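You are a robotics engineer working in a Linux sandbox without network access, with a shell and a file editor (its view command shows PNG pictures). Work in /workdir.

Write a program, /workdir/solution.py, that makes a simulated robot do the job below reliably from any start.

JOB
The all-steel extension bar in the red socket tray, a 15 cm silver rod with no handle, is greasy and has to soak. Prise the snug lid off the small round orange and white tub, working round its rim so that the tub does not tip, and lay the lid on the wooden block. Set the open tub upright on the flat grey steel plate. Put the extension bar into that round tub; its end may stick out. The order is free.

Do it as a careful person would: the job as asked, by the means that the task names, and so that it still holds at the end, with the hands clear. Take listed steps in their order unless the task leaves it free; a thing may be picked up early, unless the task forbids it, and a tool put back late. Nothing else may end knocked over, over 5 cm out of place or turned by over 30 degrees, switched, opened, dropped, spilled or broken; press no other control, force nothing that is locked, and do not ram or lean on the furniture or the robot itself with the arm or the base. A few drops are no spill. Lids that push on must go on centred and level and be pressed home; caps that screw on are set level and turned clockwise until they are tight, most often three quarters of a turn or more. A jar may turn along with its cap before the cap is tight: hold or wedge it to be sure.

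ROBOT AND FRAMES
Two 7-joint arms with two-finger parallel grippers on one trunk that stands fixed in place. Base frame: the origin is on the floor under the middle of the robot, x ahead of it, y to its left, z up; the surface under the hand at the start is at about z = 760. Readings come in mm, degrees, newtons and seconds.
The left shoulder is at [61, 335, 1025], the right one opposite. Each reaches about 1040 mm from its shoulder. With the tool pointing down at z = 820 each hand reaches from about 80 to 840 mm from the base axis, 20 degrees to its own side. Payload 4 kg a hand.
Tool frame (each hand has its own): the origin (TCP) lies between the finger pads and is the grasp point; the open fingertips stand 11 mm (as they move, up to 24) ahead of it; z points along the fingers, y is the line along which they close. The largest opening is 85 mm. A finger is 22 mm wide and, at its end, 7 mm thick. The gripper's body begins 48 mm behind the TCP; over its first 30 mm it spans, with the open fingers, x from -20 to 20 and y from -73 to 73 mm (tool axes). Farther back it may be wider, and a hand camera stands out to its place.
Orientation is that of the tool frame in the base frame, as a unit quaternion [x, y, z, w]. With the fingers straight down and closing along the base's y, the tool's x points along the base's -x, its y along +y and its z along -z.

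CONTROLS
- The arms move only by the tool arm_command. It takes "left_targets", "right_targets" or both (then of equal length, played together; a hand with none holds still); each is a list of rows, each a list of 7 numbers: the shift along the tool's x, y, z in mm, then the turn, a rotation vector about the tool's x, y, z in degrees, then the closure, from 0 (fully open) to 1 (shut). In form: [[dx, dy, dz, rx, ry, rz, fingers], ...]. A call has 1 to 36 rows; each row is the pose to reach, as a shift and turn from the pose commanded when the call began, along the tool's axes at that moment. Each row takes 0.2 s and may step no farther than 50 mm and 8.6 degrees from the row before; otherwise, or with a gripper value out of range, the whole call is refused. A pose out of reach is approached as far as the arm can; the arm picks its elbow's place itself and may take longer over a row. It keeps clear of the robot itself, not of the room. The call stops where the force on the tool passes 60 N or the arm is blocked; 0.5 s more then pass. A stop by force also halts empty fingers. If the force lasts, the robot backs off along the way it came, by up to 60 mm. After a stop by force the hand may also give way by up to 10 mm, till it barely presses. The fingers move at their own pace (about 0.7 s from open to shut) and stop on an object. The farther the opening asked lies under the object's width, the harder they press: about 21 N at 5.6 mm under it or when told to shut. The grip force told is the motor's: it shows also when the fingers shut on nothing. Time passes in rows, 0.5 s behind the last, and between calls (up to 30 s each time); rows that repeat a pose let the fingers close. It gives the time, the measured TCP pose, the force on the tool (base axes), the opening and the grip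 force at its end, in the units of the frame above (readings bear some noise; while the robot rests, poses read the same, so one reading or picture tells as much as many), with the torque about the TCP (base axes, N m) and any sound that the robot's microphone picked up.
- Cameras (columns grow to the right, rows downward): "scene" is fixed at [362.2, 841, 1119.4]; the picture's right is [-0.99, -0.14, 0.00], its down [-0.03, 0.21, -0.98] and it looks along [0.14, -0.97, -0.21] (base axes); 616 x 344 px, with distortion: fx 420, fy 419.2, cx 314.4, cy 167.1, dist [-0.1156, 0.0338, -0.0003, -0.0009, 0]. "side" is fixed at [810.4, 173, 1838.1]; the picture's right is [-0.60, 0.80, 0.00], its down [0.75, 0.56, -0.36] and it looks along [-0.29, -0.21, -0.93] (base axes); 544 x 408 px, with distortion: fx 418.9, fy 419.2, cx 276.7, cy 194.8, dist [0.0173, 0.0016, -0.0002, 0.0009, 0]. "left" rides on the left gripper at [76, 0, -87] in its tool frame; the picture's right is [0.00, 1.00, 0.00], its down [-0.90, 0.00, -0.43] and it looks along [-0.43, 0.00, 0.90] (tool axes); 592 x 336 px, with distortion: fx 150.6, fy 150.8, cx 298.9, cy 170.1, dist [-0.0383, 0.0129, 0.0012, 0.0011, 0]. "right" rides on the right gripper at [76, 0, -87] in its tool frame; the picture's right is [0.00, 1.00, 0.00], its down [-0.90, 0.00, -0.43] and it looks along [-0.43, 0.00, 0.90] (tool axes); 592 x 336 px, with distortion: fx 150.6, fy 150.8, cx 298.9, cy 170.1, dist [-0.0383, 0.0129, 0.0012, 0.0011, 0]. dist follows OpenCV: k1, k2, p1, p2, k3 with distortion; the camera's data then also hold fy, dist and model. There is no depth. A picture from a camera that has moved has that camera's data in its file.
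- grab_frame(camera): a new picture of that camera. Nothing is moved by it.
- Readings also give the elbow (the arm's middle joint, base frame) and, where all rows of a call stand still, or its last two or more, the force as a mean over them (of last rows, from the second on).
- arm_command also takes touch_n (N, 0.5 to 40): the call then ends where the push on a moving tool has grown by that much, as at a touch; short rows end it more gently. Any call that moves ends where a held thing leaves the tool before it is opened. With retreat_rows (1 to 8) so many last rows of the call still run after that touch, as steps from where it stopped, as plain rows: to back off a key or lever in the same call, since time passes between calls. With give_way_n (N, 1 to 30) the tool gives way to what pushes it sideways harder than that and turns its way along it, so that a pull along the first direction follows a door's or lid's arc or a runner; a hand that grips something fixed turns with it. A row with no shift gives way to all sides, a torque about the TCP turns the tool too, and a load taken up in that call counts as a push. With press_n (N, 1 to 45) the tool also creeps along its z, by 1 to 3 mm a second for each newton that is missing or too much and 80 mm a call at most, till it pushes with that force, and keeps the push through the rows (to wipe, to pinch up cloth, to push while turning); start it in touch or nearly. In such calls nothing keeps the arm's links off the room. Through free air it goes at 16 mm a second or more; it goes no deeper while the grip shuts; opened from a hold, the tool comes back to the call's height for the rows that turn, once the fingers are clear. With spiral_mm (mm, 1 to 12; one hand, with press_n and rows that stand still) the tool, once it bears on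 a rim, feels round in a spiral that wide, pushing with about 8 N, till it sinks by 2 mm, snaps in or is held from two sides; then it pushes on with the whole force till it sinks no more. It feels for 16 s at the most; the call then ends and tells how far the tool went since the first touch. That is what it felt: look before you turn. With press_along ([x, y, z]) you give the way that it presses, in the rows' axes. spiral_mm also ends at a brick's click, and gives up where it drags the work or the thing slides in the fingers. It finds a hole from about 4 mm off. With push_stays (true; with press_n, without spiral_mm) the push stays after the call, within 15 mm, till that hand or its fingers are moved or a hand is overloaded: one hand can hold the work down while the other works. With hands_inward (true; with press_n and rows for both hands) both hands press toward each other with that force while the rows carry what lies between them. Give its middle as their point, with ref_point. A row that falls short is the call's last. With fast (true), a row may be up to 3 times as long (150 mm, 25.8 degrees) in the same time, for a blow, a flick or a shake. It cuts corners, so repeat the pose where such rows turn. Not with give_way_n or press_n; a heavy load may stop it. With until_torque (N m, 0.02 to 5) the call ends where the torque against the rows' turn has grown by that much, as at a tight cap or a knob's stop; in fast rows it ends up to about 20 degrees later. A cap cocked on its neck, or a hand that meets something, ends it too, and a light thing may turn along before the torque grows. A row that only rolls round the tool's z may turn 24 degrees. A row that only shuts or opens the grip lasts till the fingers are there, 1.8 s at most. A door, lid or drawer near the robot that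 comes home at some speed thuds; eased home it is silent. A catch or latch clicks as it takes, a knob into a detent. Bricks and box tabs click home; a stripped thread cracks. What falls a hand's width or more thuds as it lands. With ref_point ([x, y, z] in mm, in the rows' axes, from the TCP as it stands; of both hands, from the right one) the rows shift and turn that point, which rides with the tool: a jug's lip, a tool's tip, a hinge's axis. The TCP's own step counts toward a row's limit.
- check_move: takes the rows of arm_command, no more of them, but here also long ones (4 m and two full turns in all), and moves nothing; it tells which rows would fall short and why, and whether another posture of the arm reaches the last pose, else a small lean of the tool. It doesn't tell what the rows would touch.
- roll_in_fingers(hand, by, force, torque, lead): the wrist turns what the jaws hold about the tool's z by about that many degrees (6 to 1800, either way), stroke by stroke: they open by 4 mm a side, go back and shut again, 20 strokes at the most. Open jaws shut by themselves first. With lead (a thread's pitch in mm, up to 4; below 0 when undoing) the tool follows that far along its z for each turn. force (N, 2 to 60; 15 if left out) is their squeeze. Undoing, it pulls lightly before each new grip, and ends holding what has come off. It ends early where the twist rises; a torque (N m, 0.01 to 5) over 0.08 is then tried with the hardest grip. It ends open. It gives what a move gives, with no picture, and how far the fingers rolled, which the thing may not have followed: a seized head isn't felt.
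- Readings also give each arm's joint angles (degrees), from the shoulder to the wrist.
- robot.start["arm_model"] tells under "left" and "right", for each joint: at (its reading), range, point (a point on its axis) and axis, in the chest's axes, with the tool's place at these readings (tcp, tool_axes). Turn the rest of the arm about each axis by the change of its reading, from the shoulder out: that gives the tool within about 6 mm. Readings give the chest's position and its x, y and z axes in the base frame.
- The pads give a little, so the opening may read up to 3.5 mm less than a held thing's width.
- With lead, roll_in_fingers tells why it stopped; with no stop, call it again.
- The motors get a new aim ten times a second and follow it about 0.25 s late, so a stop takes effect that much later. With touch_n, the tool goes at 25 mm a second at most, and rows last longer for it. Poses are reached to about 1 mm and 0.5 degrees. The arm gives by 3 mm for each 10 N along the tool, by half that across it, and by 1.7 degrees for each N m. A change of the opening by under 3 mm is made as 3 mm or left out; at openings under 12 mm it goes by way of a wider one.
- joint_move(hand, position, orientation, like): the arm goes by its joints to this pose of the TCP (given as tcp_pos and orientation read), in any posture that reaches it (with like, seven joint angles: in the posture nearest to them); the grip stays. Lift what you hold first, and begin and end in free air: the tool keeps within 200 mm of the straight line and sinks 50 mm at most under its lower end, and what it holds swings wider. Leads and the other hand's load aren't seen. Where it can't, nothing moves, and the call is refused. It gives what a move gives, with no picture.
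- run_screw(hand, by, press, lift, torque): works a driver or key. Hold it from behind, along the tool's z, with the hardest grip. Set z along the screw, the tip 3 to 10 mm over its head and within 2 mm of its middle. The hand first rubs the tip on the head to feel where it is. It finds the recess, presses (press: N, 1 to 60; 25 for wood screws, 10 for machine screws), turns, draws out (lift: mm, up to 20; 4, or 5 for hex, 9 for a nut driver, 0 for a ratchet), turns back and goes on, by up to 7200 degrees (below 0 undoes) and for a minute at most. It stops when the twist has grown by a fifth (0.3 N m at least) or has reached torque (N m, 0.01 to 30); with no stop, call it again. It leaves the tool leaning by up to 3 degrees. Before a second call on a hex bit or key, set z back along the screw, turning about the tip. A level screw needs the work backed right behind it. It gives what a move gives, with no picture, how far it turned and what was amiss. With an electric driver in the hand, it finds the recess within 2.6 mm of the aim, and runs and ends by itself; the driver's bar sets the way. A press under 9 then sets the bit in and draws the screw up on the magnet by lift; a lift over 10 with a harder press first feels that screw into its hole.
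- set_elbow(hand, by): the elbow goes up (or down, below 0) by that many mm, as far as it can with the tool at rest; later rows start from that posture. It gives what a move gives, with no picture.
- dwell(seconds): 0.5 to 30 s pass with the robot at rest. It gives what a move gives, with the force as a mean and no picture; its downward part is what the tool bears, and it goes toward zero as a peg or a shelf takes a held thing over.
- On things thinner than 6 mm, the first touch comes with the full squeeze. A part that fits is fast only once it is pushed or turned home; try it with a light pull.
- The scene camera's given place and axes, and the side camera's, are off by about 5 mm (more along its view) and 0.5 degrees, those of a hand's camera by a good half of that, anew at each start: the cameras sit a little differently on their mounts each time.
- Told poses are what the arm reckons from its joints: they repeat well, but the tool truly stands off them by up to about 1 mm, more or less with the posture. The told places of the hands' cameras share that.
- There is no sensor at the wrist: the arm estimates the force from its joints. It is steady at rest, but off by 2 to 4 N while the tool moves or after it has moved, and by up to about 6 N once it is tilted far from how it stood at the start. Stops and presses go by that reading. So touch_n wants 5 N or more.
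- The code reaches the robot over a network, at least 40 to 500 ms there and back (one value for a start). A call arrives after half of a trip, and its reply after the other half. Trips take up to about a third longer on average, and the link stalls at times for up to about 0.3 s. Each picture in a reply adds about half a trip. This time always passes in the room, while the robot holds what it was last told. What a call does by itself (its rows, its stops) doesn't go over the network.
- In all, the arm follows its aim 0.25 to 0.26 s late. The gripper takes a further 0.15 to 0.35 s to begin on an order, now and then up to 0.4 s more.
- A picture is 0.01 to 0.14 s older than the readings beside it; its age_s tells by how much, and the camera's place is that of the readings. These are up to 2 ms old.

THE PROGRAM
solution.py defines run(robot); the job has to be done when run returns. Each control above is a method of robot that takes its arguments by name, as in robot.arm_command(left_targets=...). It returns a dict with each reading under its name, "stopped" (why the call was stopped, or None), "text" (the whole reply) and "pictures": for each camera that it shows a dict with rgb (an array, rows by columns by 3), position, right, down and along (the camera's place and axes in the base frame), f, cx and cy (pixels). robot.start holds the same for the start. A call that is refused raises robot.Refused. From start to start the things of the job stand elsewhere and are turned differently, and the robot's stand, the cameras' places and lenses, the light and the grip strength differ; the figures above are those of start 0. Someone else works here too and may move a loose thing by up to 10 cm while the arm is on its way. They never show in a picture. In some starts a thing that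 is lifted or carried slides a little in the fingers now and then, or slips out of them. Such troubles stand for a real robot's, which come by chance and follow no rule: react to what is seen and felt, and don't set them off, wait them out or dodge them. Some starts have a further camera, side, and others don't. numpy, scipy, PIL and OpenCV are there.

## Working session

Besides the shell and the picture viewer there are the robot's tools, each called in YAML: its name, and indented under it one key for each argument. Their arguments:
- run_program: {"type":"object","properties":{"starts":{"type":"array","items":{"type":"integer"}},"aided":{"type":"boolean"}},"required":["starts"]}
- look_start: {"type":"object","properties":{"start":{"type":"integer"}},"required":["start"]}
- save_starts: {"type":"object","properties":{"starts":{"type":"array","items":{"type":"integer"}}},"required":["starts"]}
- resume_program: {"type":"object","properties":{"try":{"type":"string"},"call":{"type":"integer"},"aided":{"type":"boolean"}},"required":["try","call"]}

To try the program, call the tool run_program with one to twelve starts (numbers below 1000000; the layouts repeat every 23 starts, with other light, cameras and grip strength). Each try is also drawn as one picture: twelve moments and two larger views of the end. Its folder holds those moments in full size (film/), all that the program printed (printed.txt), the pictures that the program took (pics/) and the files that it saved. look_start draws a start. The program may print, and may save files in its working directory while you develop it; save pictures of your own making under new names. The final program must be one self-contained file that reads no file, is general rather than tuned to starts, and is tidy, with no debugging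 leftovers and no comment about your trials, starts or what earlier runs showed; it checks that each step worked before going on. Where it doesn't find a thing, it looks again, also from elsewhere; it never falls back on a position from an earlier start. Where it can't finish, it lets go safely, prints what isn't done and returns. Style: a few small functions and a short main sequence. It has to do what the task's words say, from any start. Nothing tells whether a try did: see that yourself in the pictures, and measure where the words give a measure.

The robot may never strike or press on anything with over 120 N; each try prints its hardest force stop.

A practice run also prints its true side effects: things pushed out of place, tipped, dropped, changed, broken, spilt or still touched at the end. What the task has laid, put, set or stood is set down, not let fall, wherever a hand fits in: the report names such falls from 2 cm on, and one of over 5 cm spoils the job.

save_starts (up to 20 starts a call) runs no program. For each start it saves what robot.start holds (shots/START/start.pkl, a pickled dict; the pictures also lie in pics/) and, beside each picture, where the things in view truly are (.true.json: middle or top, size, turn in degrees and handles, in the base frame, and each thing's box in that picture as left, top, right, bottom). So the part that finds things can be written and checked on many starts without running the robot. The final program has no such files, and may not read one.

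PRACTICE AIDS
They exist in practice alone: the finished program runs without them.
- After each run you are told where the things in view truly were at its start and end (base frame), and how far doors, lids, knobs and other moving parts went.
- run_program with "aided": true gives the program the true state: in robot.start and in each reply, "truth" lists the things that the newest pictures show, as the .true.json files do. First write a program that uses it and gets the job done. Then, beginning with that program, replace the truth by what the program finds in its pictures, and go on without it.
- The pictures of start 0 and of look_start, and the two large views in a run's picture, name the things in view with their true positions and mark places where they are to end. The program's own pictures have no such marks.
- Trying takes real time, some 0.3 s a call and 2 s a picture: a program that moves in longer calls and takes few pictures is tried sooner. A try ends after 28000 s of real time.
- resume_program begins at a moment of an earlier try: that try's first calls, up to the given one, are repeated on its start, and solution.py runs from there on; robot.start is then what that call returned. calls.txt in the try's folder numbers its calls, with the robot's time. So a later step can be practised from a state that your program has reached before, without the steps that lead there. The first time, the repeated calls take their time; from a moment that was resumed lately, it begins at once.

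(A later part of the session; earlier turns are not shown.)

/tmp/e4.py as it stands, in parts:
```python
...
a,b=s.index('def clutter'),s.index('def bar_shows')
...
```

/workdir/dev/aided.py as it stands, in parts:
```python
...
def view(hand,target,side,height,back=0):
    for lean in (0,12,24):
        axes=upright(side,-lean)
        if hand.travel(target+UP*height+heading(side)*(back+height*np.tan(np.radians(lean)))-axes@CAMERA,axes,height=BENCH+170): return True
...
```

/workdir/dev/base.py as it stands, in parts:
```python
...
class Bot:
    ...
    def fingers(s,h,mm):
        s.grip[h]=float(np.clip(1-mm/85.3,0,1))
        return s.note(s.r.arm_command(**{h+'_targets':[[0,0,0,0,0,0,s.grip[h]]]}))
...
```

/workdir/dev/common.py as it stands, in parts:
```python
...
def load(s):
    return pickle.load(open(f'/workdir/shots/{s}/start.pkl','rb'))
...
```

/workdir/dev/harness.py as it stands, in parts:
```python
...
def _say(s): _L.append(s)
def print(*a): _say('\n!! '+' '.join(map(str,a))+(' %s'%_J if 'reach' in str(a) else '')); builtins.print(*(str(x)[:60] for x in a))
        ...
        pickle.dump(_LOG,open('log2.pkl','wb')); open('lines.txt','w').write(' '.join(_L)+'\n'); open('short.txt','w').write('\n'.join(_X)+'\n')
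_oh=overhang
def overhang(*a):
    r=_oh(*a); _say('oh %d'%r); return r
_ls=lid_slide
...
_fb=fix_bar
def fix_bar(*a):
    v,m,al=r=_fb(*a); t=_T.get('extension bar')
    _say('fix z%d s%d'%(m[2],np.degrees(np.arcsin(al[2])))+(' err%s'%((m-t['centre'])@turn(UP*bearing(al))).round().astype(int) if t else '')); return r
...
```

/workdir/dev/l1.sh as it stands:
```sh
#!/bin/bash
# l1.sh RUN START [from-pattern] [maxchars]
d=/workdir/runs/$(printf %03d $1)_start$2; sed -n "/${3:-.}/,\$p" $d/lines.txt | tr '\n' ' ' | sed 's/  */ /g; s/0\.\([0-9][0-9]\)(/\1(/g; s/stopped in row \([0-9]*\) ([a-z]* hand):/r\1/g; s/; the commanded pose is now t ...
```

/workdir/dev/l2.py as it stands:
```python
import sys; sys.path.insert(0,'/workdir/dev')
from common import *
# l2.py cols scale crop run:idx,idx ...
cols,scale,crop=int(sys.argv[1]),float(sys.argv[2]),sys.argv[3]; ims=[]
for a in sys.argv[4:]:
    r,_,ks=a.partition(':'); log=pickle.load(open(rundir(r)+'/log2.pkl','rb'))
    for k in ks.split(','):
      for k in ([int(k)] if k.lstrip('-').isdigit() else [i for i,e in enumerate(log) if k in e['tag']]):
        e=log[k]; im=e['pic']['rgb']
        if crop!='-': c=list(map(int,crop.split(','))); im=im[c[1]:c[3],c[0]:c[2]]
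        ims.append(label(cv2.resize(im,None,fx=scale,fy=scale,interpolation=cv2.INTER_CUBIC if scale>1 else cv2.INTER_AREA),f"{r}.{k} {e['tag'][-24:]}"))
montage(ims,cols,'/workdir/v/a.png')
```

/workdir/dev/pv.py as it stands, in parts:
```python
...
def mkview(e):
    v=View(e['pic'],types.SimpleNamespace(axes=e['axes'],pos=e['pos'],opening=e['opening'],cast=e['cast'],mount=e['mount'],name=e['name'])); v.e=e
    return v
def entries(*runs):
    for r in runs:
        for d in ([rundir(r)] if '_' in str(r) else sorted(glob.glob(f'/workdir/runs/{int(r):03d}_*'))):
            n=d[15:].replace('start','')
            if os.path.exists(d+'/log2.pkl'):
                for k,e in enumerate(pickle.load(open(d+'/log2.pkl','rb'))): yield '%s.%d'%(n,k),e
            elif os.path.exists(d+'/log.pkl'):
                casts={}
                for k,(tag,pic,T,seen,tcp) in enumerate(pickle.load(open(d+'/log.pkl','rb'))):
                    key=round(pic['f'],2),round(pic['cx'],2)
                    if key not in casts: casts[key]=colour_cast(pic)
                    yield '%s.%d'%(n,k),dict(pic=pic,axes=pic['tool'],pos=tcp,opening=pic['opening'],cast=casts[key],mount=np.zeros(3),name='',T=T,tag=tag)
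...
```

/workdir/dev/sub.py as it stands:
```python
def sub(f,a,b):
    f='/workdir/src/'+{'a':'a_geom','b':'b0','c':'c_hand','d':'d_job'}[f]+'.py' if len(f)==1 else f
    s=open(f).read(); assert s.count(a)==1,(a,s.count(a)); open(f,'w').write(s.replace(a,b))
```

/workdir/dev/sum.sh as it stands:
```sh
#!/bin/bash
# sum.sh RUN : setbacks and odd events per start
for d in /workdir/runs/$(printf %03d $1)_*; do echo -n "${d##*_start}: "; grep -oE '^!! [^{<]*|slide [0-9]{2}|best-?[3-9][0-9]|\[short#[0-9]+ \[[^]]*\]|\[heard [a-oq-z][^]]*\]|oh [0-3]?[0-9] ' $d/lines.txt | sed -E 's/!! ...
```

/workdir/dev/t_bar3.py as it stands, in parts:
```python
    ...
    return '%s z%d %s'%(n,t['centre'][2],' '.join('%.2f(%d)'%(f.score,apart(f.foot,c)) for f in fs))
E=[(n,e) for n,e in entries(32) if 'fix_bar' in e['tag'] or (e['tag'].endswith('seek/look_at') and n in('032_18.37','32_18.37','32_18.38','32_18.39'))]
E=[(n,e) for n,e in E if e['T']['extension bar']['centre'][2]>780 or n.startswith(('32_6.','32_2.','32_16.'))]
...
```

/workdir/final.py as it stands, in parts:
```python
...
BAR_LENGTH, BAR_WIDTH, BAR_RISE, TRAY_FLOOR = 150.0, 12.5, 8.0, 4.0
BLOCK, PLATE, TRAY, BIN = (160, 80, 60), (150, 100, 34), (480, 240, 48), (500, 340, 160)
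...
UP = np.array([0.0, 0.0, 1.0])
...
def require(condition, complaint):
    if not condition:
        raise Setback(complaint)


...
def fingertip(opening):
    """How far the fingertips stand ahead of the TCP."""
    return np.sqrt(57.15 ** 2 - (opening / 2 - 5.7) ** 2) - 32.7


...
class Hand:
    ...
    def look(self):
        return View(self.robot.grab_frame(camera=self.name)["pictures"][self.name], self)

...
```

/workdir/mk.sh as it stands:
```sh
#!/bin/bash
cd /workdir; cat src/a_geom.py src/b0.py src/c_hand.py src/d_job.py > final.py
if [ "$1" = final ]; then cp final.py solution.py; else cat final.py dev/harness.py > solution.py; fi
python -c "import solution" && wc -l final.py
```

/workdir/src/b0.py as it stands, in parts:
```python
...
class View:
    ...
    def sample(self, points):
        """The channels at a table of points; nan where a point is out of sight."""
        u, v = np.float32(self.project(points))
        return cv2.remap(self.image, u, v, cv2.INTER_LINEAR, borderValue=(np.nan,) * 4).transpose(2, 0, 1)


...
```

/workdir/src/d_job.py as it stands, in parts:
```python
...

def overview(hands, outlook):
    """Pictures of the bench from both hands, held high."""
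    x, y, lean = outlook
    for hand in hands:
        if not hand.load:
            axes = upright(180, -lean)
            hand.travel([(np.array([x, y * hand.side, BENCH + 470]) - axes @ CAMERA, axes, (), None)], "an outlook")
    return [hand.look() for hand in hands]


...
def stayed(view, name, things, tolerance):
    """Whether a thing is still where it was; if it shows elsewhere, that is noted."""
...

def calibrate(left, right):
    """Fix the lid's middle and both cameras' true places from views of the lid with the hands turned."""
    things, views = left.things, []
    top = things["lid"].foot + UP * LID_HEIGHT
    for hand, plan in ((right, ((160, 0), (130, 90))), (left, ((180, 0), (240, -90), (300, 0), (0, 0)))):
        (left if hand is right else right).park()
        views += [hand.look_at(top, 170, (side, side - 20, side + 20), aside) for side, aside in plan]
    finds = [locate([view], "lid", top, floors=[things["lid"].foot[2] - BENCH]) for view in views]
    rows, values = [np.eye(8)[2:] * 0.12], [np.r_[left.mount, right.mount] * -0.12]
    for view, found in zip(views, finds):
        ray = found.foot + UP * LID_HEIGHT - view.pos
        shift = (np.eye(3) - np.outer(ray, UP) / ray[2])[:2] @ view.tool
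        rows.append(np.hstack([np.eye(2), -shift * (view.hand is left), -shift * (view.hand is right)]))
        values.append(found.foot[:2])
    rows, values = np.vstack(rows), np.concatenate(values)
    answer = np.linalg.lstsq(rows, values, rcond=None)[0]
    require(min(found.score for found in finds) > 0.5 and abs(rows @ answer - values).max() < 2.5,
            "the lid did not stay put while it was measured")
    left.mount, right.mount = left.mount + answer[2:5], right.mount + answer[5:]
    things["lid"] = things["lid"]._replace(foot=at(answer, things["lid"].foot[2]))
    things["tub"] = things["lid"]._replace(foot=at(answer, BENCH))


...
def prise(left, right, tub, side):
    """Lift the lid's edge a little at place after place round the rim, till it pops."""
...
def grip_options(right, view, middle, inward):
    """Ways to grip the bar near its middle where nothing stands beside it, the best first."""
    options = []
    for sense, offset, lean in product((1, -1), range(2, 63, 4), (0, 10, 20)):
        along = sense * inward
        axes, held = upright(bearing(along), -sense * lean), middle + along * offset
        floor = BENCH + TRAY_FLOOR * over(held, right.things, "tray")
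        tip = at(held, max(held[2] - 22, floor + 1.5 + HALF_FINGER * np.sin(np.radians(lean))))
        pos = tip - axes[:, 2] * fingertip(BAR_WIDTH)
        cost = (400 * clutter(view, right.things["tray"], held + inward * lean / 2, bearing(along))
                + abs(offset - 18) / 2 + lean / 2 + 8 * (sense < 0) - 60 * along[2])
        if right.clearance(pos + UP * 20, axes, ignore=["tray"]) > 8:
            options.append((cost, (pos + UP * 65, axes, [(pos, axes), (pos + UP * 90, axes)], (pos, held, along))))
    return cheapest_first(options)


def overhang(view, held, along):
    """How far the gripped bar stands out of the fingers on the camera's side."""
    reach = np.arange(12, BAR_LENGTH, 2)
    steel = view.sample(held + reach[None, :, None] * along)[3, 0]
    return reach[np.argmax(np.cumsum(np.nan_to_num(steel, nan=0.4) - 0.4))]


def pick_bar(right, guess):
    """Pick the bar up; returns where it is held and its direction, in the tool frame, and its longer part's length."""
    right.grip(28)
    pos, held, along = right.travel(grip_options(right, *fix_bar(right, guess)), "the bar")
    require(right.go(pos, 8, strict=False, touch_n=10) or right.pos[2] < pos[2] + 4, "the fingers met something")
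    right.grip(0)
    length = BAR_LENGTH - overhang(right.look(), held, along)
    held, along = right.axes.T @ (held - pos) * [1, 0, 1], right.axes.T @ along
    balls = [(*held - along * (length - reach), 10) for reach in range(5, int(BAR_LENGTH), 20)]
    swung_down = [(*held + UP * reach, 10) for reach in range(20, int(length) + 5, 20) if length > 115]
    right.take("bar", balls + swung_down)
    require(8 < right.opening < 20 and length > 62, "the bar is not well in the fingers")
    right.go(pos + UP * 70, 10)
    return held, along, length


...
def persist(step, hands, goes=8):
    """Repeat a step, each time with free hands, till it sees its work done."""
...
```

View /workdir/v/a.png

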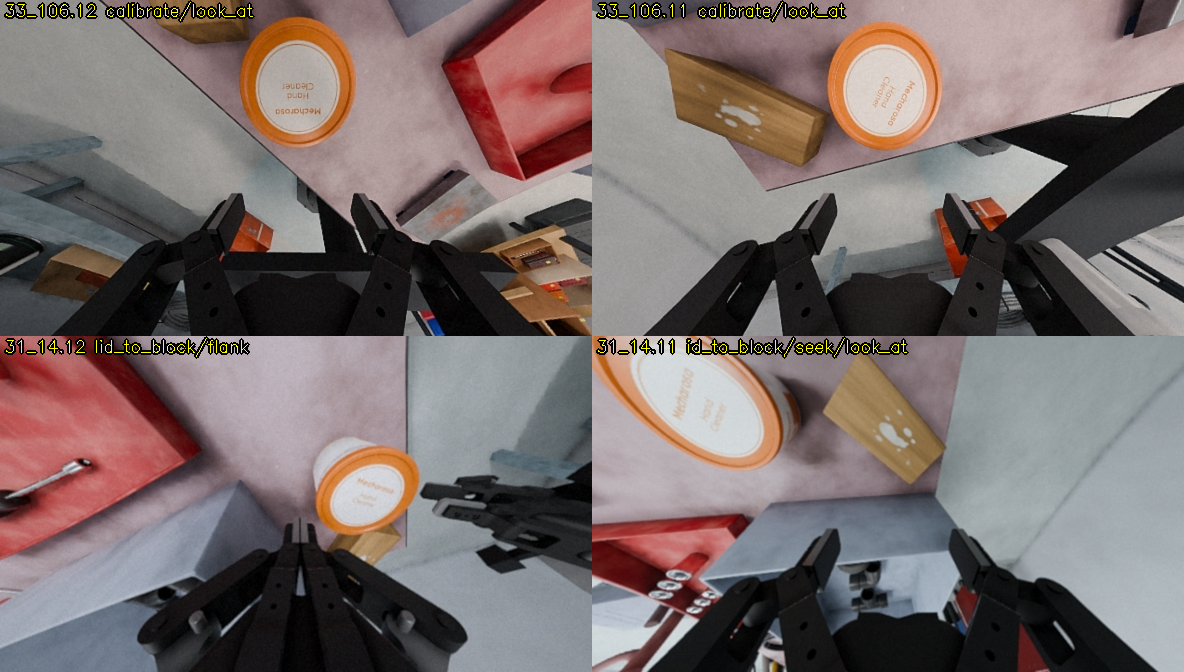

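```bash
cd /workdir/dev && cat > t_marg.py <<'EOF'
from pv import *
import re
S=collections.defaultdict(list)
for d in sorted(glob.glob('/workdir/runs/02[789]_*')+glob.glob('/workdir/runs/03[123]_*')):
    if d.endswith(('33_start106','31_start21','32_start18')): continue
    L=pickle.load(open(d+'/log2.pkl','rb')); txt=open(d+'/lines.txt').read(); last={}; cal=[]
    for name,k,sc,ab,x,y in re.findall(r'(lid|tub|block|plate|bar|tray|bin)(\d+):(-?[\d.]+)\((@?)(-?\d+),(-?\d+)',txt):
        e=L[int(k)]; tag=e['tag'].replace('/look_at','').split('/')[-1]+('-held' if e['opening']<15 else '')+('-low' if e['pos'][2]<860 else '')
        if 'seek' in e['tag'] and 'overview' not in e['tag']: tag='seek'
        p=np.array([int(x),int(y)])
        if tag=='calibrate': cal.append(p); ref=None
        else: ref=last.get(name)
        if name=='lid' and tag.startswith(('flank','prise')): ref=np.mean(cal[-6:],0) if ab else np.zeros(2)
        S[name,tag].append((float(sc),np.hypot(*(p-ref)) if ref is not None else 0))
        if tag in('seek','fix_bar'): last[name]=p
for k,v in sorted(S.items()):
    v=np.array(v); 
    if len(v)>4: print(k,len(v),'score',np.percentile(v[:,0],[0,5,50]).round(2),'dist',np.percentile(v[:,1],[50,90]).round(1),np.sort(v[v[:,1]<25,1])[-3:].round(1))
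EOF
python t_marg.py
```

```text
('bar', '<genexpr>') 62 score [0.59 0.62 0.74] dist [ 2.  14.2] [16.6 17.  20.6]
('bar', 'overview') 66 score [0.39 0.43 0.58] dist [0. 0.] [10.  12.1 23.4]
('bar', 'pick_bar') 52 score [0.72 0.73 0.77] dist [1.4 3.6] [4.2 5.  6. ]
('bar', 'pick_bar-low') 53 score [0.28 0.74 0.82] dist [ 7.8 12. ] [12.  12.7 13.5]
('bar', 'seek') 128 score [0.46 0.47 0.79] dist [ 0.5 11.7] [14.8 23.5 24. ]
('bin', 'overview') 62 score [0.34 0.42 0.7 ] dist [0. 0.] [0. 0. 0.]
('block', 'lay_lid-held') 120 score [0.73 0.79 0.89] dist [1.4 2.2] [3.  3.2 3.6]
('block', 'overview') 60 score [0.71 0.75 0.86] dist [0. 0.] [0. 0. 0.]
('block', 'seek') 63 score [0.88 0.9  0.91] dist [0. 0.] [0. 0. 1.]
('lid', 'calibrate') 372 score [0.69 0.76 0.86] dist [0. 0.] [0. 0. 0.]
('lid', 'calibrate-held') 6 score [0.76 0.77 0.82] dist [1.2 2.3] [1.4 1.4 3.2]
('lid', 'flank-held') 65 score [0.81 0.83 0.91] dist [2.1 4. ] [4.5 4.5 4.5]
('lid', 'overview') 60 score [0.61 0.68 0.76] dist [0. 0.] [0. 0. 0.]
('lid', 'prise-held-low') 62 score [0.68 0.7  0.77] dist [3.  5.9] [7.1 7.1 8.1]
('lid', 'seek') 124 score [0.75 0.76 0.8 ] dist [  0.5 307.9] [4.  4.1 5. ]
('plate', 'overview') 65 score [0.39 0.44 0.59] dist [0. 0.] [0. 0. 0.]
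('plate', 'plate_past_tub-held') 129 score [0.17 0.29 0.55] dist [  4.2 102.6] [ 4.2  8.6 10.8]
('plate', 'seek') 71 score [0.59 0.61 0.68] dist [0. 0.] [1.  1.  1.4]
('tray', 'overview') 60 score [0.74 0.78 0.82] dist [0. 0.] [0. 0. 0.]
('tub', 'dip_bar-held') 58 score [0.64 0.78 0.87] dist [1.4 2.2] [3.  3.2 4. ]
('tub', 'grip_wall') 76 score [0.69 0.87 0.92] dist [1.2 2.2] [ 4.1  5.4 12.2]
('tub', 'grip_wall-low') 70 score [0.7  0.71 0.75] dist [1.4 3.2] [3.6 4.1 4.5]
('tub', 'overview-held') 21 score [0.38 0.38 0.41] dist [ 48.4 430.7] []
('tub', 'seek') 354 score [0.32 0.4  0.92] dist [ 1. 91.] [4.  5.  6.7]
```

```bash
cd /workdir && python - <<'EOF'
import glob,re,collections
C=collections.Counter()
for d in sorted(glob.glob('runs/02[2-9]_*')+glob.glob('runs/03[123]_*')):
    try: t=open(d+'/lines.txt').read()
    except: continue
    for m in re.finditer(r'<prise #(\d+)([^\n]*)\n<pinch_lid #(\d+)',t): C[int(m[3])-int(m[1]),'pop' in m[2]]+=1
print(sorted(C.items()))
EOF
cat > /tmp/e6.py <<'EOF'
import sys; sys.path.insert(0,'dev')
from sub import sub
sub('d','right.things, 4), "the tub has moved")','right.things, 9), "the tub has moved")')
sub('d','.max() < 2.5,','.max() < 4,')
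sub('b','(0, PLATE[2]), 5, 1, 0.55)','(0, PLATE[2]), 5, 1, 0.7)')
sub('d','''    for rise in (2, 4, 6):
''','''    for reach, rise in ((55.5, 2), (54.5, 4), (53.5, 6)):
''')
sub('d','around, 55.5, height)','around, reach, height)')
sub('d','for radius in (55.5, 70)]','for radius in (reach, 70)]')
sub('d','''    require(stayed(right.look(), "lid", right.things, 12), "the tub has moved")
''','''    require(stayed(right.look(), "lid", right.things, 12), "the tub has moved")
    require("pop" in left.heard, "the lid has not come loose")
''')
sub('d','''    steps = {"the lid on the block": lid_to_block, "the tub on the plate": tub_to_plate,
             "the bar in the tub": bar_to_tub}
    surveyed = persist(survey, hands)
    undone = [goal for goal, step in steps.items() if not (surveyed and persist(step, hands))]
    persist(withdraw, hands)
    print("Not done: " + ", ".join(undone) if undone else "Done.")
''','''    steps = [(survey, "find the things"), (lid_to_block, "lay the lid on the block"),
             (tub_to_plate, "set the tub on the plate"), (bar_to_tub, "put the bar into the tub")]
    while steps and persist(steps[0][0], hands):
        steps.pop(0)
    persist(withdraw, hands)
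    print("Not done: " + ", ".join(goal for _, goal in steps) if steps else "Done.")
''')
EOF
python /tmp/e6.py; cat >> dev/harness.py <<'EOF'
_ls2=np.linalg.lstsq
def _lstsq(a,b,**k):
    r=_ls2(a,b,**k); _say('res%.1f'%abs(a@r[0]-b).max()); return r
np.linalg.lstsq=_lstsq
EOF
./mk.sh; grep -h -o 'cal err \[[^]]*\]' runs/02[789]_*/lines.txt runs/032*/lines.txt | tr -d '[]' | awk '{printf "%.1f ", sqrt($3*$3+$4*$4)}' | tr ' ' '\n' | sort -n | tr '\n' ' '
```

```text
[((13, True), 15), ((14, True), 2), ((19, True), 52), ((22, True), 9), ((34, True), 2), ((49, False), 1)]
907 final.py
0.2 0.2 0.2 0.2 0.3 0.3 0.3 0.4 0.4 0.4 0.5 0.7 0.7 0.7 0.7 0.7 0.8 0.8 0.8 0.8 0.8 0.9 0.9 0.9 1.1 1.1 1.1 1.1 1.1 1.2 1.3 1.3 1.3 1.3 1.5 1.6 1.7 1.8 1.8 1.9 2.0 2.1 2.2 
```

```bash
cd /workdir && python - <<'EOF'
import glob,re
for d in sorted(glob.glob('runs/02[2-9]_*')+glob.glob('runs/03[123]_*')):
    try: t=open(d+'/lines.txt').read()
    except: continue
    for m in re.finditer(r'<prise #(\d+)([^\n]*)\n<pinch_lid #(\d+)',t):
        if int(m[3])-int(m[1])>30: print(d,re.findall(r'cal err[^]]*\]|side \d+|room\[[^]]*\]|<prise[^\n]*|!! [^\n]{20}',t))
EOF
```

```text
runs/028_start34 ['cal err [-1.1  0. ]', 'side 80', 'room[-70, 70]', '<prise #46 72s> {lid 462,74,851 t2} [heard pop] lid13:0.79(-2,1^83) ', '!! Setback: the left ha', '!! Setback: the right h', '!! Done. calls 211 chec']
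runs/028_start55 ['cal err [ 0.2 -0.1]', 'side 110', 'room[-60, 70]', '<prise #49 80s> {lid 544,202,851 t2} [heard pop] lid13:0.68(-1,7^83) lid13:0.68(-1,7^83) ', '!! Setback: the tub has', 'cal err [-0.2 -0.3]', 'side 110', 'room[-60, 70]', '<prise #115 198s> {lid 544,203,852 t5} {lid 544,203,849 t0} lid23:0.73(0,3^83) ', '!! Setback: the tub is ', '!! Setback: the tub is ', '!! Setback: the tub is ', '!! Setback: the tub is ', '!! Setback: the tub is ', '!! Setback: the tub is ', '!! Setback: the tub is ', '!! Not done: the tub on']
runs/029_start73 ['cal err [-1.6 -0.3]', 'side 110', 'room[-70, 70]', '<prise #50 90s> [heard pop] {lid 522,222,851 t2} lid13:0.79(-1,-1^83) ', '!! Done. calls 161 chec']
```

run_program:
  starts: [106,115,116,118,119,120,121,122,123,124,125,126]
  aided: false

```text
start 106: the program ran to its end; ended at 960 s after 592 calls; force stops 0; side effects: lot extension bar on the floor; picture: runs/034_start106/film.png
truly, at the start (base frame, mm): lid middle [644.0, 213.0, 848.0], turned 92.0 degrees; oak bench block middle [788.0, 324.0, 790.0], turned -177.0 degrees; hand cleaner tub middle [644.0, 213.0, 805.0], turned 92.0 degrees; surface plate middle [435.0, -83.0, 777.0], turned -34.0 degrees; extension bar middle [785.0, -262.0, 773.0], turned 135.0 degrees
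truly, at the end (base frame, mm): lid middle [786.0, 326.0, 825.0], turned 134.0 degrees; oak bench block middle [788.0, 324.0, 790.0], turned -177.0 degrees; hand cleaner tub middle [432.0, -84.0, 839.0], turned 93.0 degrees; surface plate middle [435.0, -83.0, 777.0], turned -34.0 degrees; extension bar middle [306.0, 255.0, 8.0], turned 101.0 degrees
Setback: the bar is not to be found
Setback: the bar is not to be found
Setback: the bar is not to be found
Setback: the bar is not to be found
Setback: the bar is not to be found
Setback: the bar is not to be found
Setback: the bar is not to be found
Not done: put the bar into the tub

start 115: the program ran to its end; ended at 297 s after 181 calls; force stops 0; side effects: none; picture: runs/034_start115/film.png
truly, at the start (base frame, mm): lid middle [497.0, 119.0, 848.0], turned -132.0 degrees; oak bench block middle [675.0, 235.0, 790.0], turned 32.0 degrees; hand cleaner tub middle [497.0, 119.0, 805.0], turned -132.0 degrees; surface plate middle [360.0, -59.0, 777.0], turned -104.0 degrees; extension bar middle [749.0, -226.0, 773.0], turned 135.0 degrees
truly, at the end (base frame, mm): lid middle [671.0, 238.0, 825.0], turned -39.0 degrees; oak bench block middle [675.0, 235.0, 790.0], turned 32.0 degrees; hand cleaner tub middle [360.0, -59.0, 839.0], turned -130.0 degrees; surface plate middle [360.0, -59.0, 777.0], turned -104.0 degrees; extension bar middle [357.0, -49.0, 855.0], turned -61.0 degrees
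Setback: the right hand cannot reach a place to look from
Done.

start 116: the program ran to its end; ended at 273 s after 151 calls; force stops 0; side effects: none; picture: runs/034_start116/film.png
truly, at the start (base frame, mm): lid middle [507.0, 167.0, 848.0], turned 62.0 degrees; oak bench block middle [706.0, 387.0, 790.0], turned 53.0 degrees; hand cleaner tub middle [507.0, 167.0, 805.0], turned 62.0 degrees; surface plate middle [329.0, -12.0, 777.0], turned -117.0 degrees; extension bar middle [749.0, -226.0, 773.0], turned 135.0 degrees; drive socket middle [627.0, -137.0, 786.0], turned 45.0 degrees; drive socket middle [623.0, -183.0, 786.0], turned 45.0 degrees; drive socket middle [619.0, -230.0, 786.0], turned 45.0 degrees
truly, at the end (base frame, mm): lid middle [706.0, 386.0, 825.0], turned -176.0 degrees; oak bench block middle [706.0, 387.0, 790.0], turned 53.0 degrees; hand cleaner tub middle [327.0, -10.0, 839.0], turned 60.0 degrees; surface plate middle [329.0, -12.0, 777.0], turned -117.0 degrees; extension bar middle [315.0, 12.0, 863.0], turned 119.0 degrees
Done.

start 118: the program ran to its end; ended at 272 s after 142 calls; force stops 0; side effects: none; picture: runs/034_start118/film.png
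truly, at the start (base frame, mm): lid middle [610.0, 249.0, 848.0], turned -146.0 degrees; oak bench block middle [704.0, 399.0, 790.0], turned 52.0 degrees; hand cleaner tub middle [610.0, 249.0, 805.0], turned -146.0 degrees; surface plate middle [335.0, -6.0, 777.0], turned -11.0 degrees; extension bar middle [749.0, -226.0, 773.0], turned 135.0 degrees; drive socket middle [627.0, -137.0, 786.0], turned 45.0 degrees; drive socket middle [623.0, -183.0, 786.0], turned 45.0 degrees
truly, at the end (base frame, mm): lid middle [702.0, 398.0, 825.0], turned -36.0 degrees; oak bench block middle [704.0, 399.0, 790.0], turned 52.0 degrees; hand cleaner tub middle [333.0, -4.0, 839.0], turned -147.0 degrees; surface plate middle [335.0, -6.0, 777.0], turned -11.0 degrees; extension bar middle [317.0, 13.0, 862.0], turned 120.0 degrees
Done.

start 119: the program ran to its end; ended at 272 s after 154 calls; force stops 0; side effects: none; picture: runs/034_start119/film.png
truly, at the start (base frame, mm): lid middle [522.0, 221.0, 848.0], turned -130.0 degrees; oak bench block middle [671.0, 373.0, 790.0], turned -132.0 degrees; hand cleaner tub middle [522.0, 221.0, 805.0], turned -130.0 degrees; surface plate middle [415.0, 69.0, 777.0], turned 136.0 degrees; extension bar middle [785.0, -191.0, 773.0], turned 135.0 degrees; drive socket middle [663.0, -101.0, 786.0], turned 45.0 degrees; drive socket middle [658.0, -148.0, 786.0], turned 45.0 degrees; drive socket middle [654.0, -195.0, 786.0], turned 45.0 degrees
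truly, at the end (base frame, mm): lid middle [669.0, 373.0, 825.0], turned -37.0 degrees; oak bench block middle [671.0, 373.0, 790.0], turned -132.0 degrees; hand cleaner tub middle [415.0, 71.0, 839.0], turned -131.0 degrees; surface plate middle [415.0, 69.0, 777.0], turned 136.0 degrees; extension bar middle [405.0, 94.0, 862.0], turned 119.0 degrees
Done.

start 120: the program ran to its end; ended at 284 s after 168 calls; force stops 0; side effects: none; picture: runs/034_start120/film.png
truly, at the start (base frame, mm): lid middle [624.0, 148.0, 848.0], turned 67.0 degrees; oak bench block middle [727.0, 346.0, 790.0], turned -28.0 degrees; hand cleaner tub middle [624.0, 148.0, 805.0], turned 67.0 degrees; surface plate middle [344.0, -66.0, 777.0], turned -134.0 degrees; extension bar middle [749.0, -297.0, 773.0], turned 135.0 degrees
truly, at the end (base frame, mm): lid middle [728.0, 346.0, 825.0], turned 96.0 degrees; oak bench block middle [727.0, 346.0, 790.0], turned -28.0 degrees; hand cleaner tub middle [343.0, -65.0, 839.0], turned 70.0 degrees; surface plate middle [344.0, -66.0, 777.0], turned -134.0 degrees; extension bar middle [330.0, -45.0, 862.0], turned 120.0 degrees
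Setback: the left hand was stopped (stopped in row 8 (left hand): the
Done.

start 121: the program ran to its end; ended at 271 s after 148 calls; force stops 0; side effects: none; picture: runs/034_start121/film.png
truly, at the start (base frame, mm): lid middle [520.0, 147.0, 848.0], turned 62.0 degrees; oak bench block middle [682.0, 254.0, 790.0], turned -23.0 degrees; hand cleaner tub middle [520.0, 147.0, 805.0], turned 62.0 degrees; surface plate middle [359.0, 52.0, 777.0], turned -134.0 degrees; extension bar middle [785.0, -191.0, 773.0], turned 135.0 degrees
truly, at the end (base frame, mm): lid middle [680.0, 254.0, 825.0], turned 94.0 degrees; oak bench block middle [682.0, 254.0, 790.0], turned -23.0 degrees; hand cleaner tub middle [358.0, 53.0, 839.0], turned 61.0 degrees; surface plate middle [359.0, 52.0, 777.0], turned -134.0 degrees; extension bar middle [345.0, 70.0, 861.0], turned 120.0 degrees
Done.

start 122: the program ran to its end; ended at 268 s after 147 calls; force stops 0; side effects: none; picture: runs/034_start122/film.png
truly, at the start (base frame, mm): lid middle [523.0, 237.0, 848.0], turned 112.0 degrees; oak bench block middle [758.0, 300.0, 790.0], turned 48.0 degrees; hand cleaner tub middle [523.0, 237.0, 805.0], turned 112.0 degrees; surface plate middle [438.0, 38.0, 777.0], turned -30.0 degrees; extension bar middle [749.0, -226.0, 773.0], turned 135.0 degrees; drive socket middle [627.0, -137.0, 786.0], turned 45.0 degrees; drive socket middle [623.0, -183.0, 786.0], turned 45.0 degrees; drive socket middle [619.0, -230.0, 786.0], turned 45.0 degrees; drive socket middle [691.0, -200.0, 785.0], turned 45.0 degrees; drive socket middle [687.0, -247.0, 785.0], turned 45.0 degrees
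truly, at the end (base frame, mm): lid middle [757.0, 301.0, 825.0], turned -126.0 degrees; oak bench block middle [758.0, 300.0, 790.0], turned 48.0 degrees; hand cleaner tub middle [438.0, 35.0, 839.0], turned 114.0 degrees; surface plate middle [438.0, 38.0, 777.0], turned -30.0 degrees; extension bar middle [424.0, 62.0, 865.0], turned 119.0 degrees
Done.

start 123: the program ran to its end; ended at 294 s after 151 calls; force stops 0; side effects: none; picture: runs/034_start123/film.png
truly, at the start (base frame, mm): lid middle [534.0, 131.0, 848.0], turned 67.0 degrees; oak bench block middle [665.0, 348.0, 790.0], turned -6.0 degrees; hand cleaner tub middle [534.0, 131.0, 805.0], turned 67.0 degrees; surface plate middle [352.0, 20.0, 777.0], turned -145.0 degrees; extension bar middle [785.0, -191.0, 773.0], turned 135.0 degrees
truly, at the end (base frame, mm): lid middle [668.0, 345.0, 825.0], turned 107.0 degrees; oak bench block middle [665.0, 348.0, 790.0], turned -6.0 degrees; hand cleaner tub middle [349.0, 23.0, 839.0], turned 66.0 degrees; surface plate middle [352.0, 20.0, 777.0], turned -145.0 degrees; extension bar middle [337.0, 44.0, 862.0], turned 120.0 degrees
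Done.

start 124: the program ran to its end; ended at 284 s after 177 calls; force stops 0; side effects: none; picture: runs/034_start124/film.png
truly, at the start (base frame, mm): lid middle [545.0, 200.0, 848.0], turned 155.0 degrees; oak bench block middle [692.0, 302.0, 790.0], turned -24.0 degrees; hand cleaner tub middle [545.0, 200.0, 805.0], turned 155.0 degrees; surface plate middle [344.0, 1.0, 777.0], turned -173.0 degrees; extension bar middle [749.0, -226.0, 773.0], turned 135.0 degrees; drive socket middle [627.0, -137.0, 786.0], turned 45.0 degrees
truly, at the end (base frame, mm): lid middle [692.0, 302.0, 825.0], turned 175.0 degrees; oak bench block middle [692.0, 302.0, 790.0], turned -24.0 degrees; hand cleaner tub middle [342.0, 1.0, 839.0], turned 155.0 degrees; surface plate middle [344.0, 1.0, 777.0], turned -173.0 degrees; extension bar middle [332.0, 17.0, 859.0], turned 118.0 degrees
Setback: the right hand was stopped (stopped in row 7 (right hand): t
Done.

start 125: the program ran to its end; ended at 240 s after 148 calls; force stops 0; side effects: none; picture: runs/034_start125/film.png
truly, at the start (base frame, mm): lid middle [561.0, 149.0, 848.0], turned -175.0 degrees; oak bench block middle [738.0, 238.0, 790.0], turned 134.0 degrees; hand cleaner tub middle [561.0, 149.0, 805.0], turned -175.0 degrees; surface plate middle [423.0, -26.0, 777.0], turned -32.0 degrees; extension bar middle [785.0, -262.0, 773.0], turned 135.0 degrees
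truly, at the end (base frame, mm): lid middle [739.0, 239.0, 825.0], turned -145.0 degrees; oak bench block middle [738.0, 238.0, 790.0], turned 134.0 degrees; hand cleaner tub middle [422.0, -29.0, 839.0], turned -172.0 degrees; surface plate middle [423.0, -26.0, 777.0], turned -32.0 degrees; extension bar middle [407.0, -9.0, 862.0], turned 120.0 degrees
Done.

start 126: the program ran to its end; ended at 295 s after 174 calls; force stops 0; side effects: none; picture: runs/034_start126/film.png
truly, at the start (base frame, mm): lid middle [462.0, 73.0, 848.0], turned 42.0 degrees; oak bench block middle [690.0, 361.0, 790.0], turned 118.0 degrees; hand cleaner tub middle [462.0, 73.0, 805.0], turned 42.0 degrees; surface plate middle [351.0, -119.0, 777.0], turned 135.0 degrees; extension bar middle [714.0, -262.0, 773.0], turned 135.0 degrees; drive socket middle [592.0, -172.0, 786.0], turned 45.0 degrees; drive socket middle [588.0, -219.0, 786.0], turned 45.0 degrees; drive socket middle [583.0, -265.0, 786.0], turned 45.0 degrees; drive socket middle [655.0, -236.0, 785.0], turned 45.0 degrees; drive socket middle [651.0, -282.0, 785.0], turned 45.0 degrees; drive socket middle [647.0, -329.0, 784.0], turned 45.0 degrees; socket tray middle [700.0, -248.0, 782.0], turned 45.0 degrees; nut driver middle [757.0, -219.0, 779.0], turned 133.0 degrees; drive socket middle [719.0, -299.0, 784.0], turned 45.0 degrees
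truly, at the end (base frame, mm): lid middle [687.0, 364.0, 825.0], turned 94.0 degrees; oak bench block middle [690.0, 361.0, 790.0], turned 118.0 degrees; hand cleaner tub middle [353.0, -119.0, 839.0], turned 44.0 degrees; surface plate middle [351.0, -119.0, 777.0], turned 135.0 degrees; extension bar middle [337.0, -103.0, 861.0], turned 120.0 degrees
Setback: the bar was missed
Done.
```

```bash
cd /workdir && dev/l1.sh 34 106 '^<bar_to_tub' 700; dev/l1.sh 34 115 '^<bar_to_tub' 1100; tail -8 runs/034_start115/short.txt | cut -c1-200; grep -ho 'res[0-9.]*' runs/034*/lines.txt | tr '\n' ' '; python dev/l2.py 3 1 90,0,510,336 34_106:28,29,30,31 34_115:29,36
```

```text
<bar_to_tub #139 255s> tub26:95(@429,-84^34) bar28:74(@785,-263) <pick_bar #148 268s> bar29:63(@785,-262) bar30:78(@785,-262) fix z772 s0 opts96 best17 oh 62 op 17.9 [5, 74, -16, 10, 16, 95, 126] <dip_bar #161 287s> tub32:65(@430,-83^34) [stop#167 r24 the force on the tool change] [heard thud, thud] <bar_to_tub #170 304s> tub33:95(@430,-84^34) bar35:48(@851,-252) bar36:49(@861,-244) bar37:50(@861,-244) bar39:47(@859,-259) bar39:46(@381,-65) bar40:49(@861,-243) bar41:50(@861,-244) bar42:51(@861,-244) bar44:59(@824,-227) bar44:39(@389,-25) bar45:50(@852,-249) bar46:49(@861,-244) bar47:50(@846,-237) bar49:42(@861,-262) bar49:36(@455,-114) bar50:49(@861,-243) bar51:50(@845,-237) bar52:55(@769,-1
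<bar_to_tub #112 186s> tub24:94(@357,-60^34) bar26:86(@750,-226) bar27:86(@751,-226) <pick_bar #124 211s> bar28:69(@748,-225) bar29:76(@751,-227) fix z772 s0 opts96 best17 oh 12 op 9.6 [6, 64, -11, 32, 10, 83, 122] <dip_bar #137 228s> !! Setback: the right hand cannot reach a place to look from {'left': [-25, 12, -1, 74, 0, 92, 114], 'right': [6, 64, -11, 32, 10, 83, 122]} <bar_to_tub #141 235s> tub31:94(@356,-59^34) bar33:86(@793,-267) bar34:86(@792,-266) <pick_bar #151 247s> bar35:72(@793,-266) bar36:86(@793,-265) fix z772 s0 opts96 best-17 oh 56 op 10.8 [9, 70, 15, 20, -7, 83, -49] <dip_bar #165 268s> tub38:85(@357,-58^34) [stop#172 r22 the force on the tool change] <bar_to_tub #175 289s> tub39:91(@357,-59^34) !! Done. calls 181 checks 37 
8 park right [-24, 12, 0, 74, 0, 92, 114]
13 park left [-25, 12, 0, 74, 0, 92, 114]
22 park right [-24, 12, 0, 74, 0, 92, 115]
73 park right [-25, 12, -1, 74, 0, 92, 114]
114 park left [-25, 12, -1, 74, 0, 92, 114]
181 park right [-27, 12, -3, 74, 0, 92, 114]
res0.5 res0.7 res0.4 res0.4 res0.4 res0.3 res0.6 res0.8 res0.6 res0.5 res0.5 res0.5 
```

View /workdir/v/a.png

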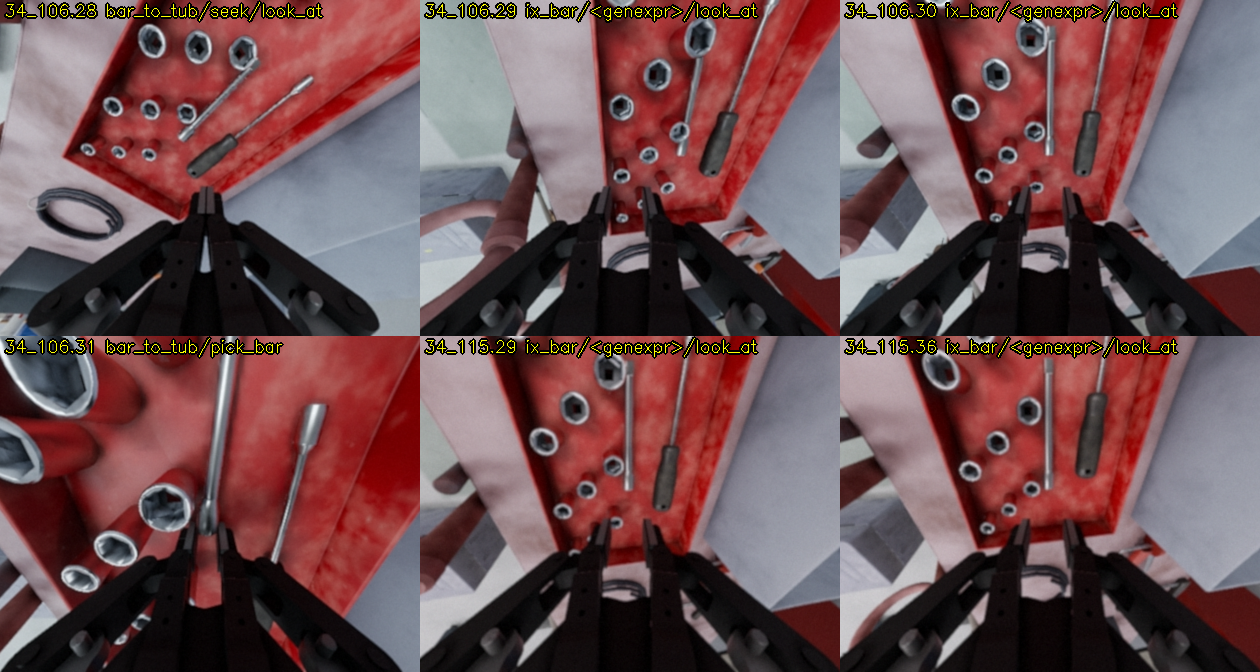

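```bash
cd /workdir && cat > /tmp/e7.py <<'EOF'
import sys; sys.path.insert(0,'dev')
from sub import sub
sub('d','''def overhang(view, held, along):
    """How far the gripped bar stands out of the fingers on the camera's side."""
    reach = np.arange(12, BAR_LENGTH, 2)
    steel = view.sample(held + reach[None, :, None] * along)[3, 0]
    return reach[np.argmax(np.cumsum(np.nan_to_num(steel, nan=0.4) - 0.4))]
''','''def tail_length(view, held, along):
    """How far the gripped bar reaches away from the camera, by what shows of it before and behind the fingers."""
    reach = np.arange(12, BAR_LENGTH, 2)
    _, red, _, steel = view.sample(held + np.array([reach, -reach])[..., None] * along)
    head, tail = (reach[np.argmax(np.cumsum(np.nan_to_num(sign, nan=0.01)))] for sign in (steel[0] - 0.4, 0.3 - red[1]))
    return min(BAR_LENGTH - head, tail + 5)
''')
sub('d','length = BAR_LENGTH - overhang(right.look(), held, along)','length = tail_length(right.look(), held, along)')
sub('d','''            options.append((cost, (pos + UP * 65, axes, [(pos, axes), (pos + UP * 90, axes)], (pos, held, along))))
''','''            lift = UP * (220 if BAR_LENGTH / 2 + offset > SWINGS else 90)
            options.append((cost, (pos + UP * 65, axes, [(pos, axes), (pos + lift, axes)], (pos, held, along))))
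''')
sub('d','if length > 115]','if length > SWINGS]')
sub('d','''def fix_bar(''','''SWINGS = 118  # a bar with a longer tail than this may swing down in the fingers


def fix_bar(''')
sub('dev/harness.py','''_oh=overhang
def overhang(*a):
    r=_oh(*a); _say('oh %d'%r); return r''','''_oh=tail_length
def tail_length(*a):
    r=_oh(*a); _say('tail%d'%r); return r''')
EOF
python /tmp/e7.py; sed -i 's/|oh \[0-3\]?\[0-9\] /|tail([0-7][0-9] |1[0-9][0-9])/' dev/sum.sh; ./mk.sh; cd dev; cat > t_tail.py <<'EOF'
from pv import *
import warnings
out=[]
for n,e in entries(28,29,30,31,32,33,34):
    if e['tag'].endswith('pick_bar') and 3<e['opening']<20 and e['pos'][2]<815:
        v=mkview(e); ax=e['axes']; al=ax[:,0]*[1,1,0]; al/=np.linalg.norm(al)
        t=e['T'].get('extension bar')
        if t and t['centre'][2]>780: continue
        held=e['pos']+ax[:,2]*fingertip(12.5); held[2]=772
        reach=np.arange(12,150,2); _,red,_,steel=v.sample(held+np.array([reach,-reach])[...,None]*al)
        h,tl=(reach[np.argmax(np.cumsum(np.nan_to_num(s,nan=.01)))] for s in(steel[0]-.4,.3-red[1]))
        tr=75+(held-t['centre'])@al if t else np.nan
        out.append((n,150-h,tl+5,tr))
print(len(out)); A=np.array([o[1:] for o in out]); ok=np.isfinite(A[:,2])
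print('head err',np.percentile((A[:,0]-A[:,2])[ok],[0,10,50,90,100]).round(),'tail err',np.percentile((A[:,1]-A[:,2])[ok],[0,10,50,90,100]).round())
print(' | '.join('%s %d %d %.0f'%o for o in out if abs(o[1]-o[2])>9 or not 85<o[1]<102))
EOF
python t_tail.py
```

```text
912 final.py
97
head err [-4.  0.  2.  5. 48.] tail err [-99.  26.  62.  65.  87.]
28_2.53 90 153 89 | 28_28.39 92 153 91 | 28_34.37 94 153 94 | 28_34.43 94 153 93 | 28_4.34 92 153 89 | 28_4.42 92 153 90 | 28_46.30 90 153 88 | 28_50.38 92 153 91 | 28_51.35 138 153 142 | 28_52.31 92 153 92 | 28_54.29 94 153 91 | 28_56.29 92 153 89 | 28_57.30 94 153 93 | 29_2.29 90 153 88 | 29_28.29 94 153 93 | 29_34.30 136 153 133 | 29_34.37 118 153 116 | 29_4.38 92 153 89 | 29_46.29 90 153 89 | 29_50.42 92 119 90 | 29_52.31 94 153 93 | 29_55.29 90 153 87 | 29_69.29 92 153 92 | 29_72.29 92 153 89 | 29_73.29 94 153 93 | 29_74.40 110 153 108 | 30_0.7 138 17 90 | 30_1.7 92 153 90 | 30_11.8 92 153 89 | 30_2.7 90 153 89 | 30_3.7 94 153 93 | 30_5.11 138 35 134 | 30_6.7 94 153 91 | 30_7.8 92 153 89 | 30_8.7 94 153 90 | 30_9.7 92 153 88 | 31_12.36 94 153 nan | 31_12.44 94 153 nan | 31_13.29 92 153 nan | 31_14.29 92 153 nan | 31_15.29 94 153 nan | 31_16.29 92 153 nan | 31_17.29 94 153 nan | 31_18.29 90 153 nan | 31_18.35 88 153 nan | 31_19.29 92 153 nan | 31_20.29 92 153 nan | 31_20.35 92 153 nan | 31_21.35 136 153 nan | 31_22.29 90 153 nan | 31_22.35 92 153 nan | 32_0.36 138 153 135 | 32_13.35 104 153 104 | 32_13.41 92 153 92 | 32_16.29 130 153 125 | 32_16.36 98 153 92 | 32_18.34 90 153 86 | 32_19.29 94 153 92 | 32_2.35 92 153 92 | 32_2.42 96 153 84 | 32_21.29 94 153 92 | 32_6.29 92 153 90 | 32_6.36 76 153 66 | 33_104.29 92 153 nan | 33_105.29 94 153 nan | 33_105.35 92 153 nan | 33_105.41 92 153 nan | 33_106.100 92 153 nan | 33_106.106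 92 153 nan | 33_106.112 92 153 nan | 33_106.118 92 153 nan | 33_106.124 92 153 nan | 33_106.130 92 153 nan | 33_106.136 92 153 nan | 33_106.142 94 153 nan | 33_107.29 92 153 nan | 33_108.34 94 153 nan | 33_109.29 92 153 nan | 33_110.29 88 153 nan | 33_111.29 92 153 nan | 33_112.29 92 153 nan | 33_113.33 96 153 nan | 33_114.29 92 153 nan | 33_117.31 92 153 nan | 34_106.31 94 17 nan | 34_115.30 138 153 nan | 34_115.37 94 153 nan | 34_116.29 92 153 nan | 34_118.29 92 153 nan | 34_119.29 92 153 nan | 34_120.34 90 153 nan | 34_121.29 92 153 nan | 34_122.29 92 153 nan | 34_123.29 92 153 nan | 34_124.29 92 153 nan | 34_125.29 92 153 nan | 34_126.37 136 153 nan
```

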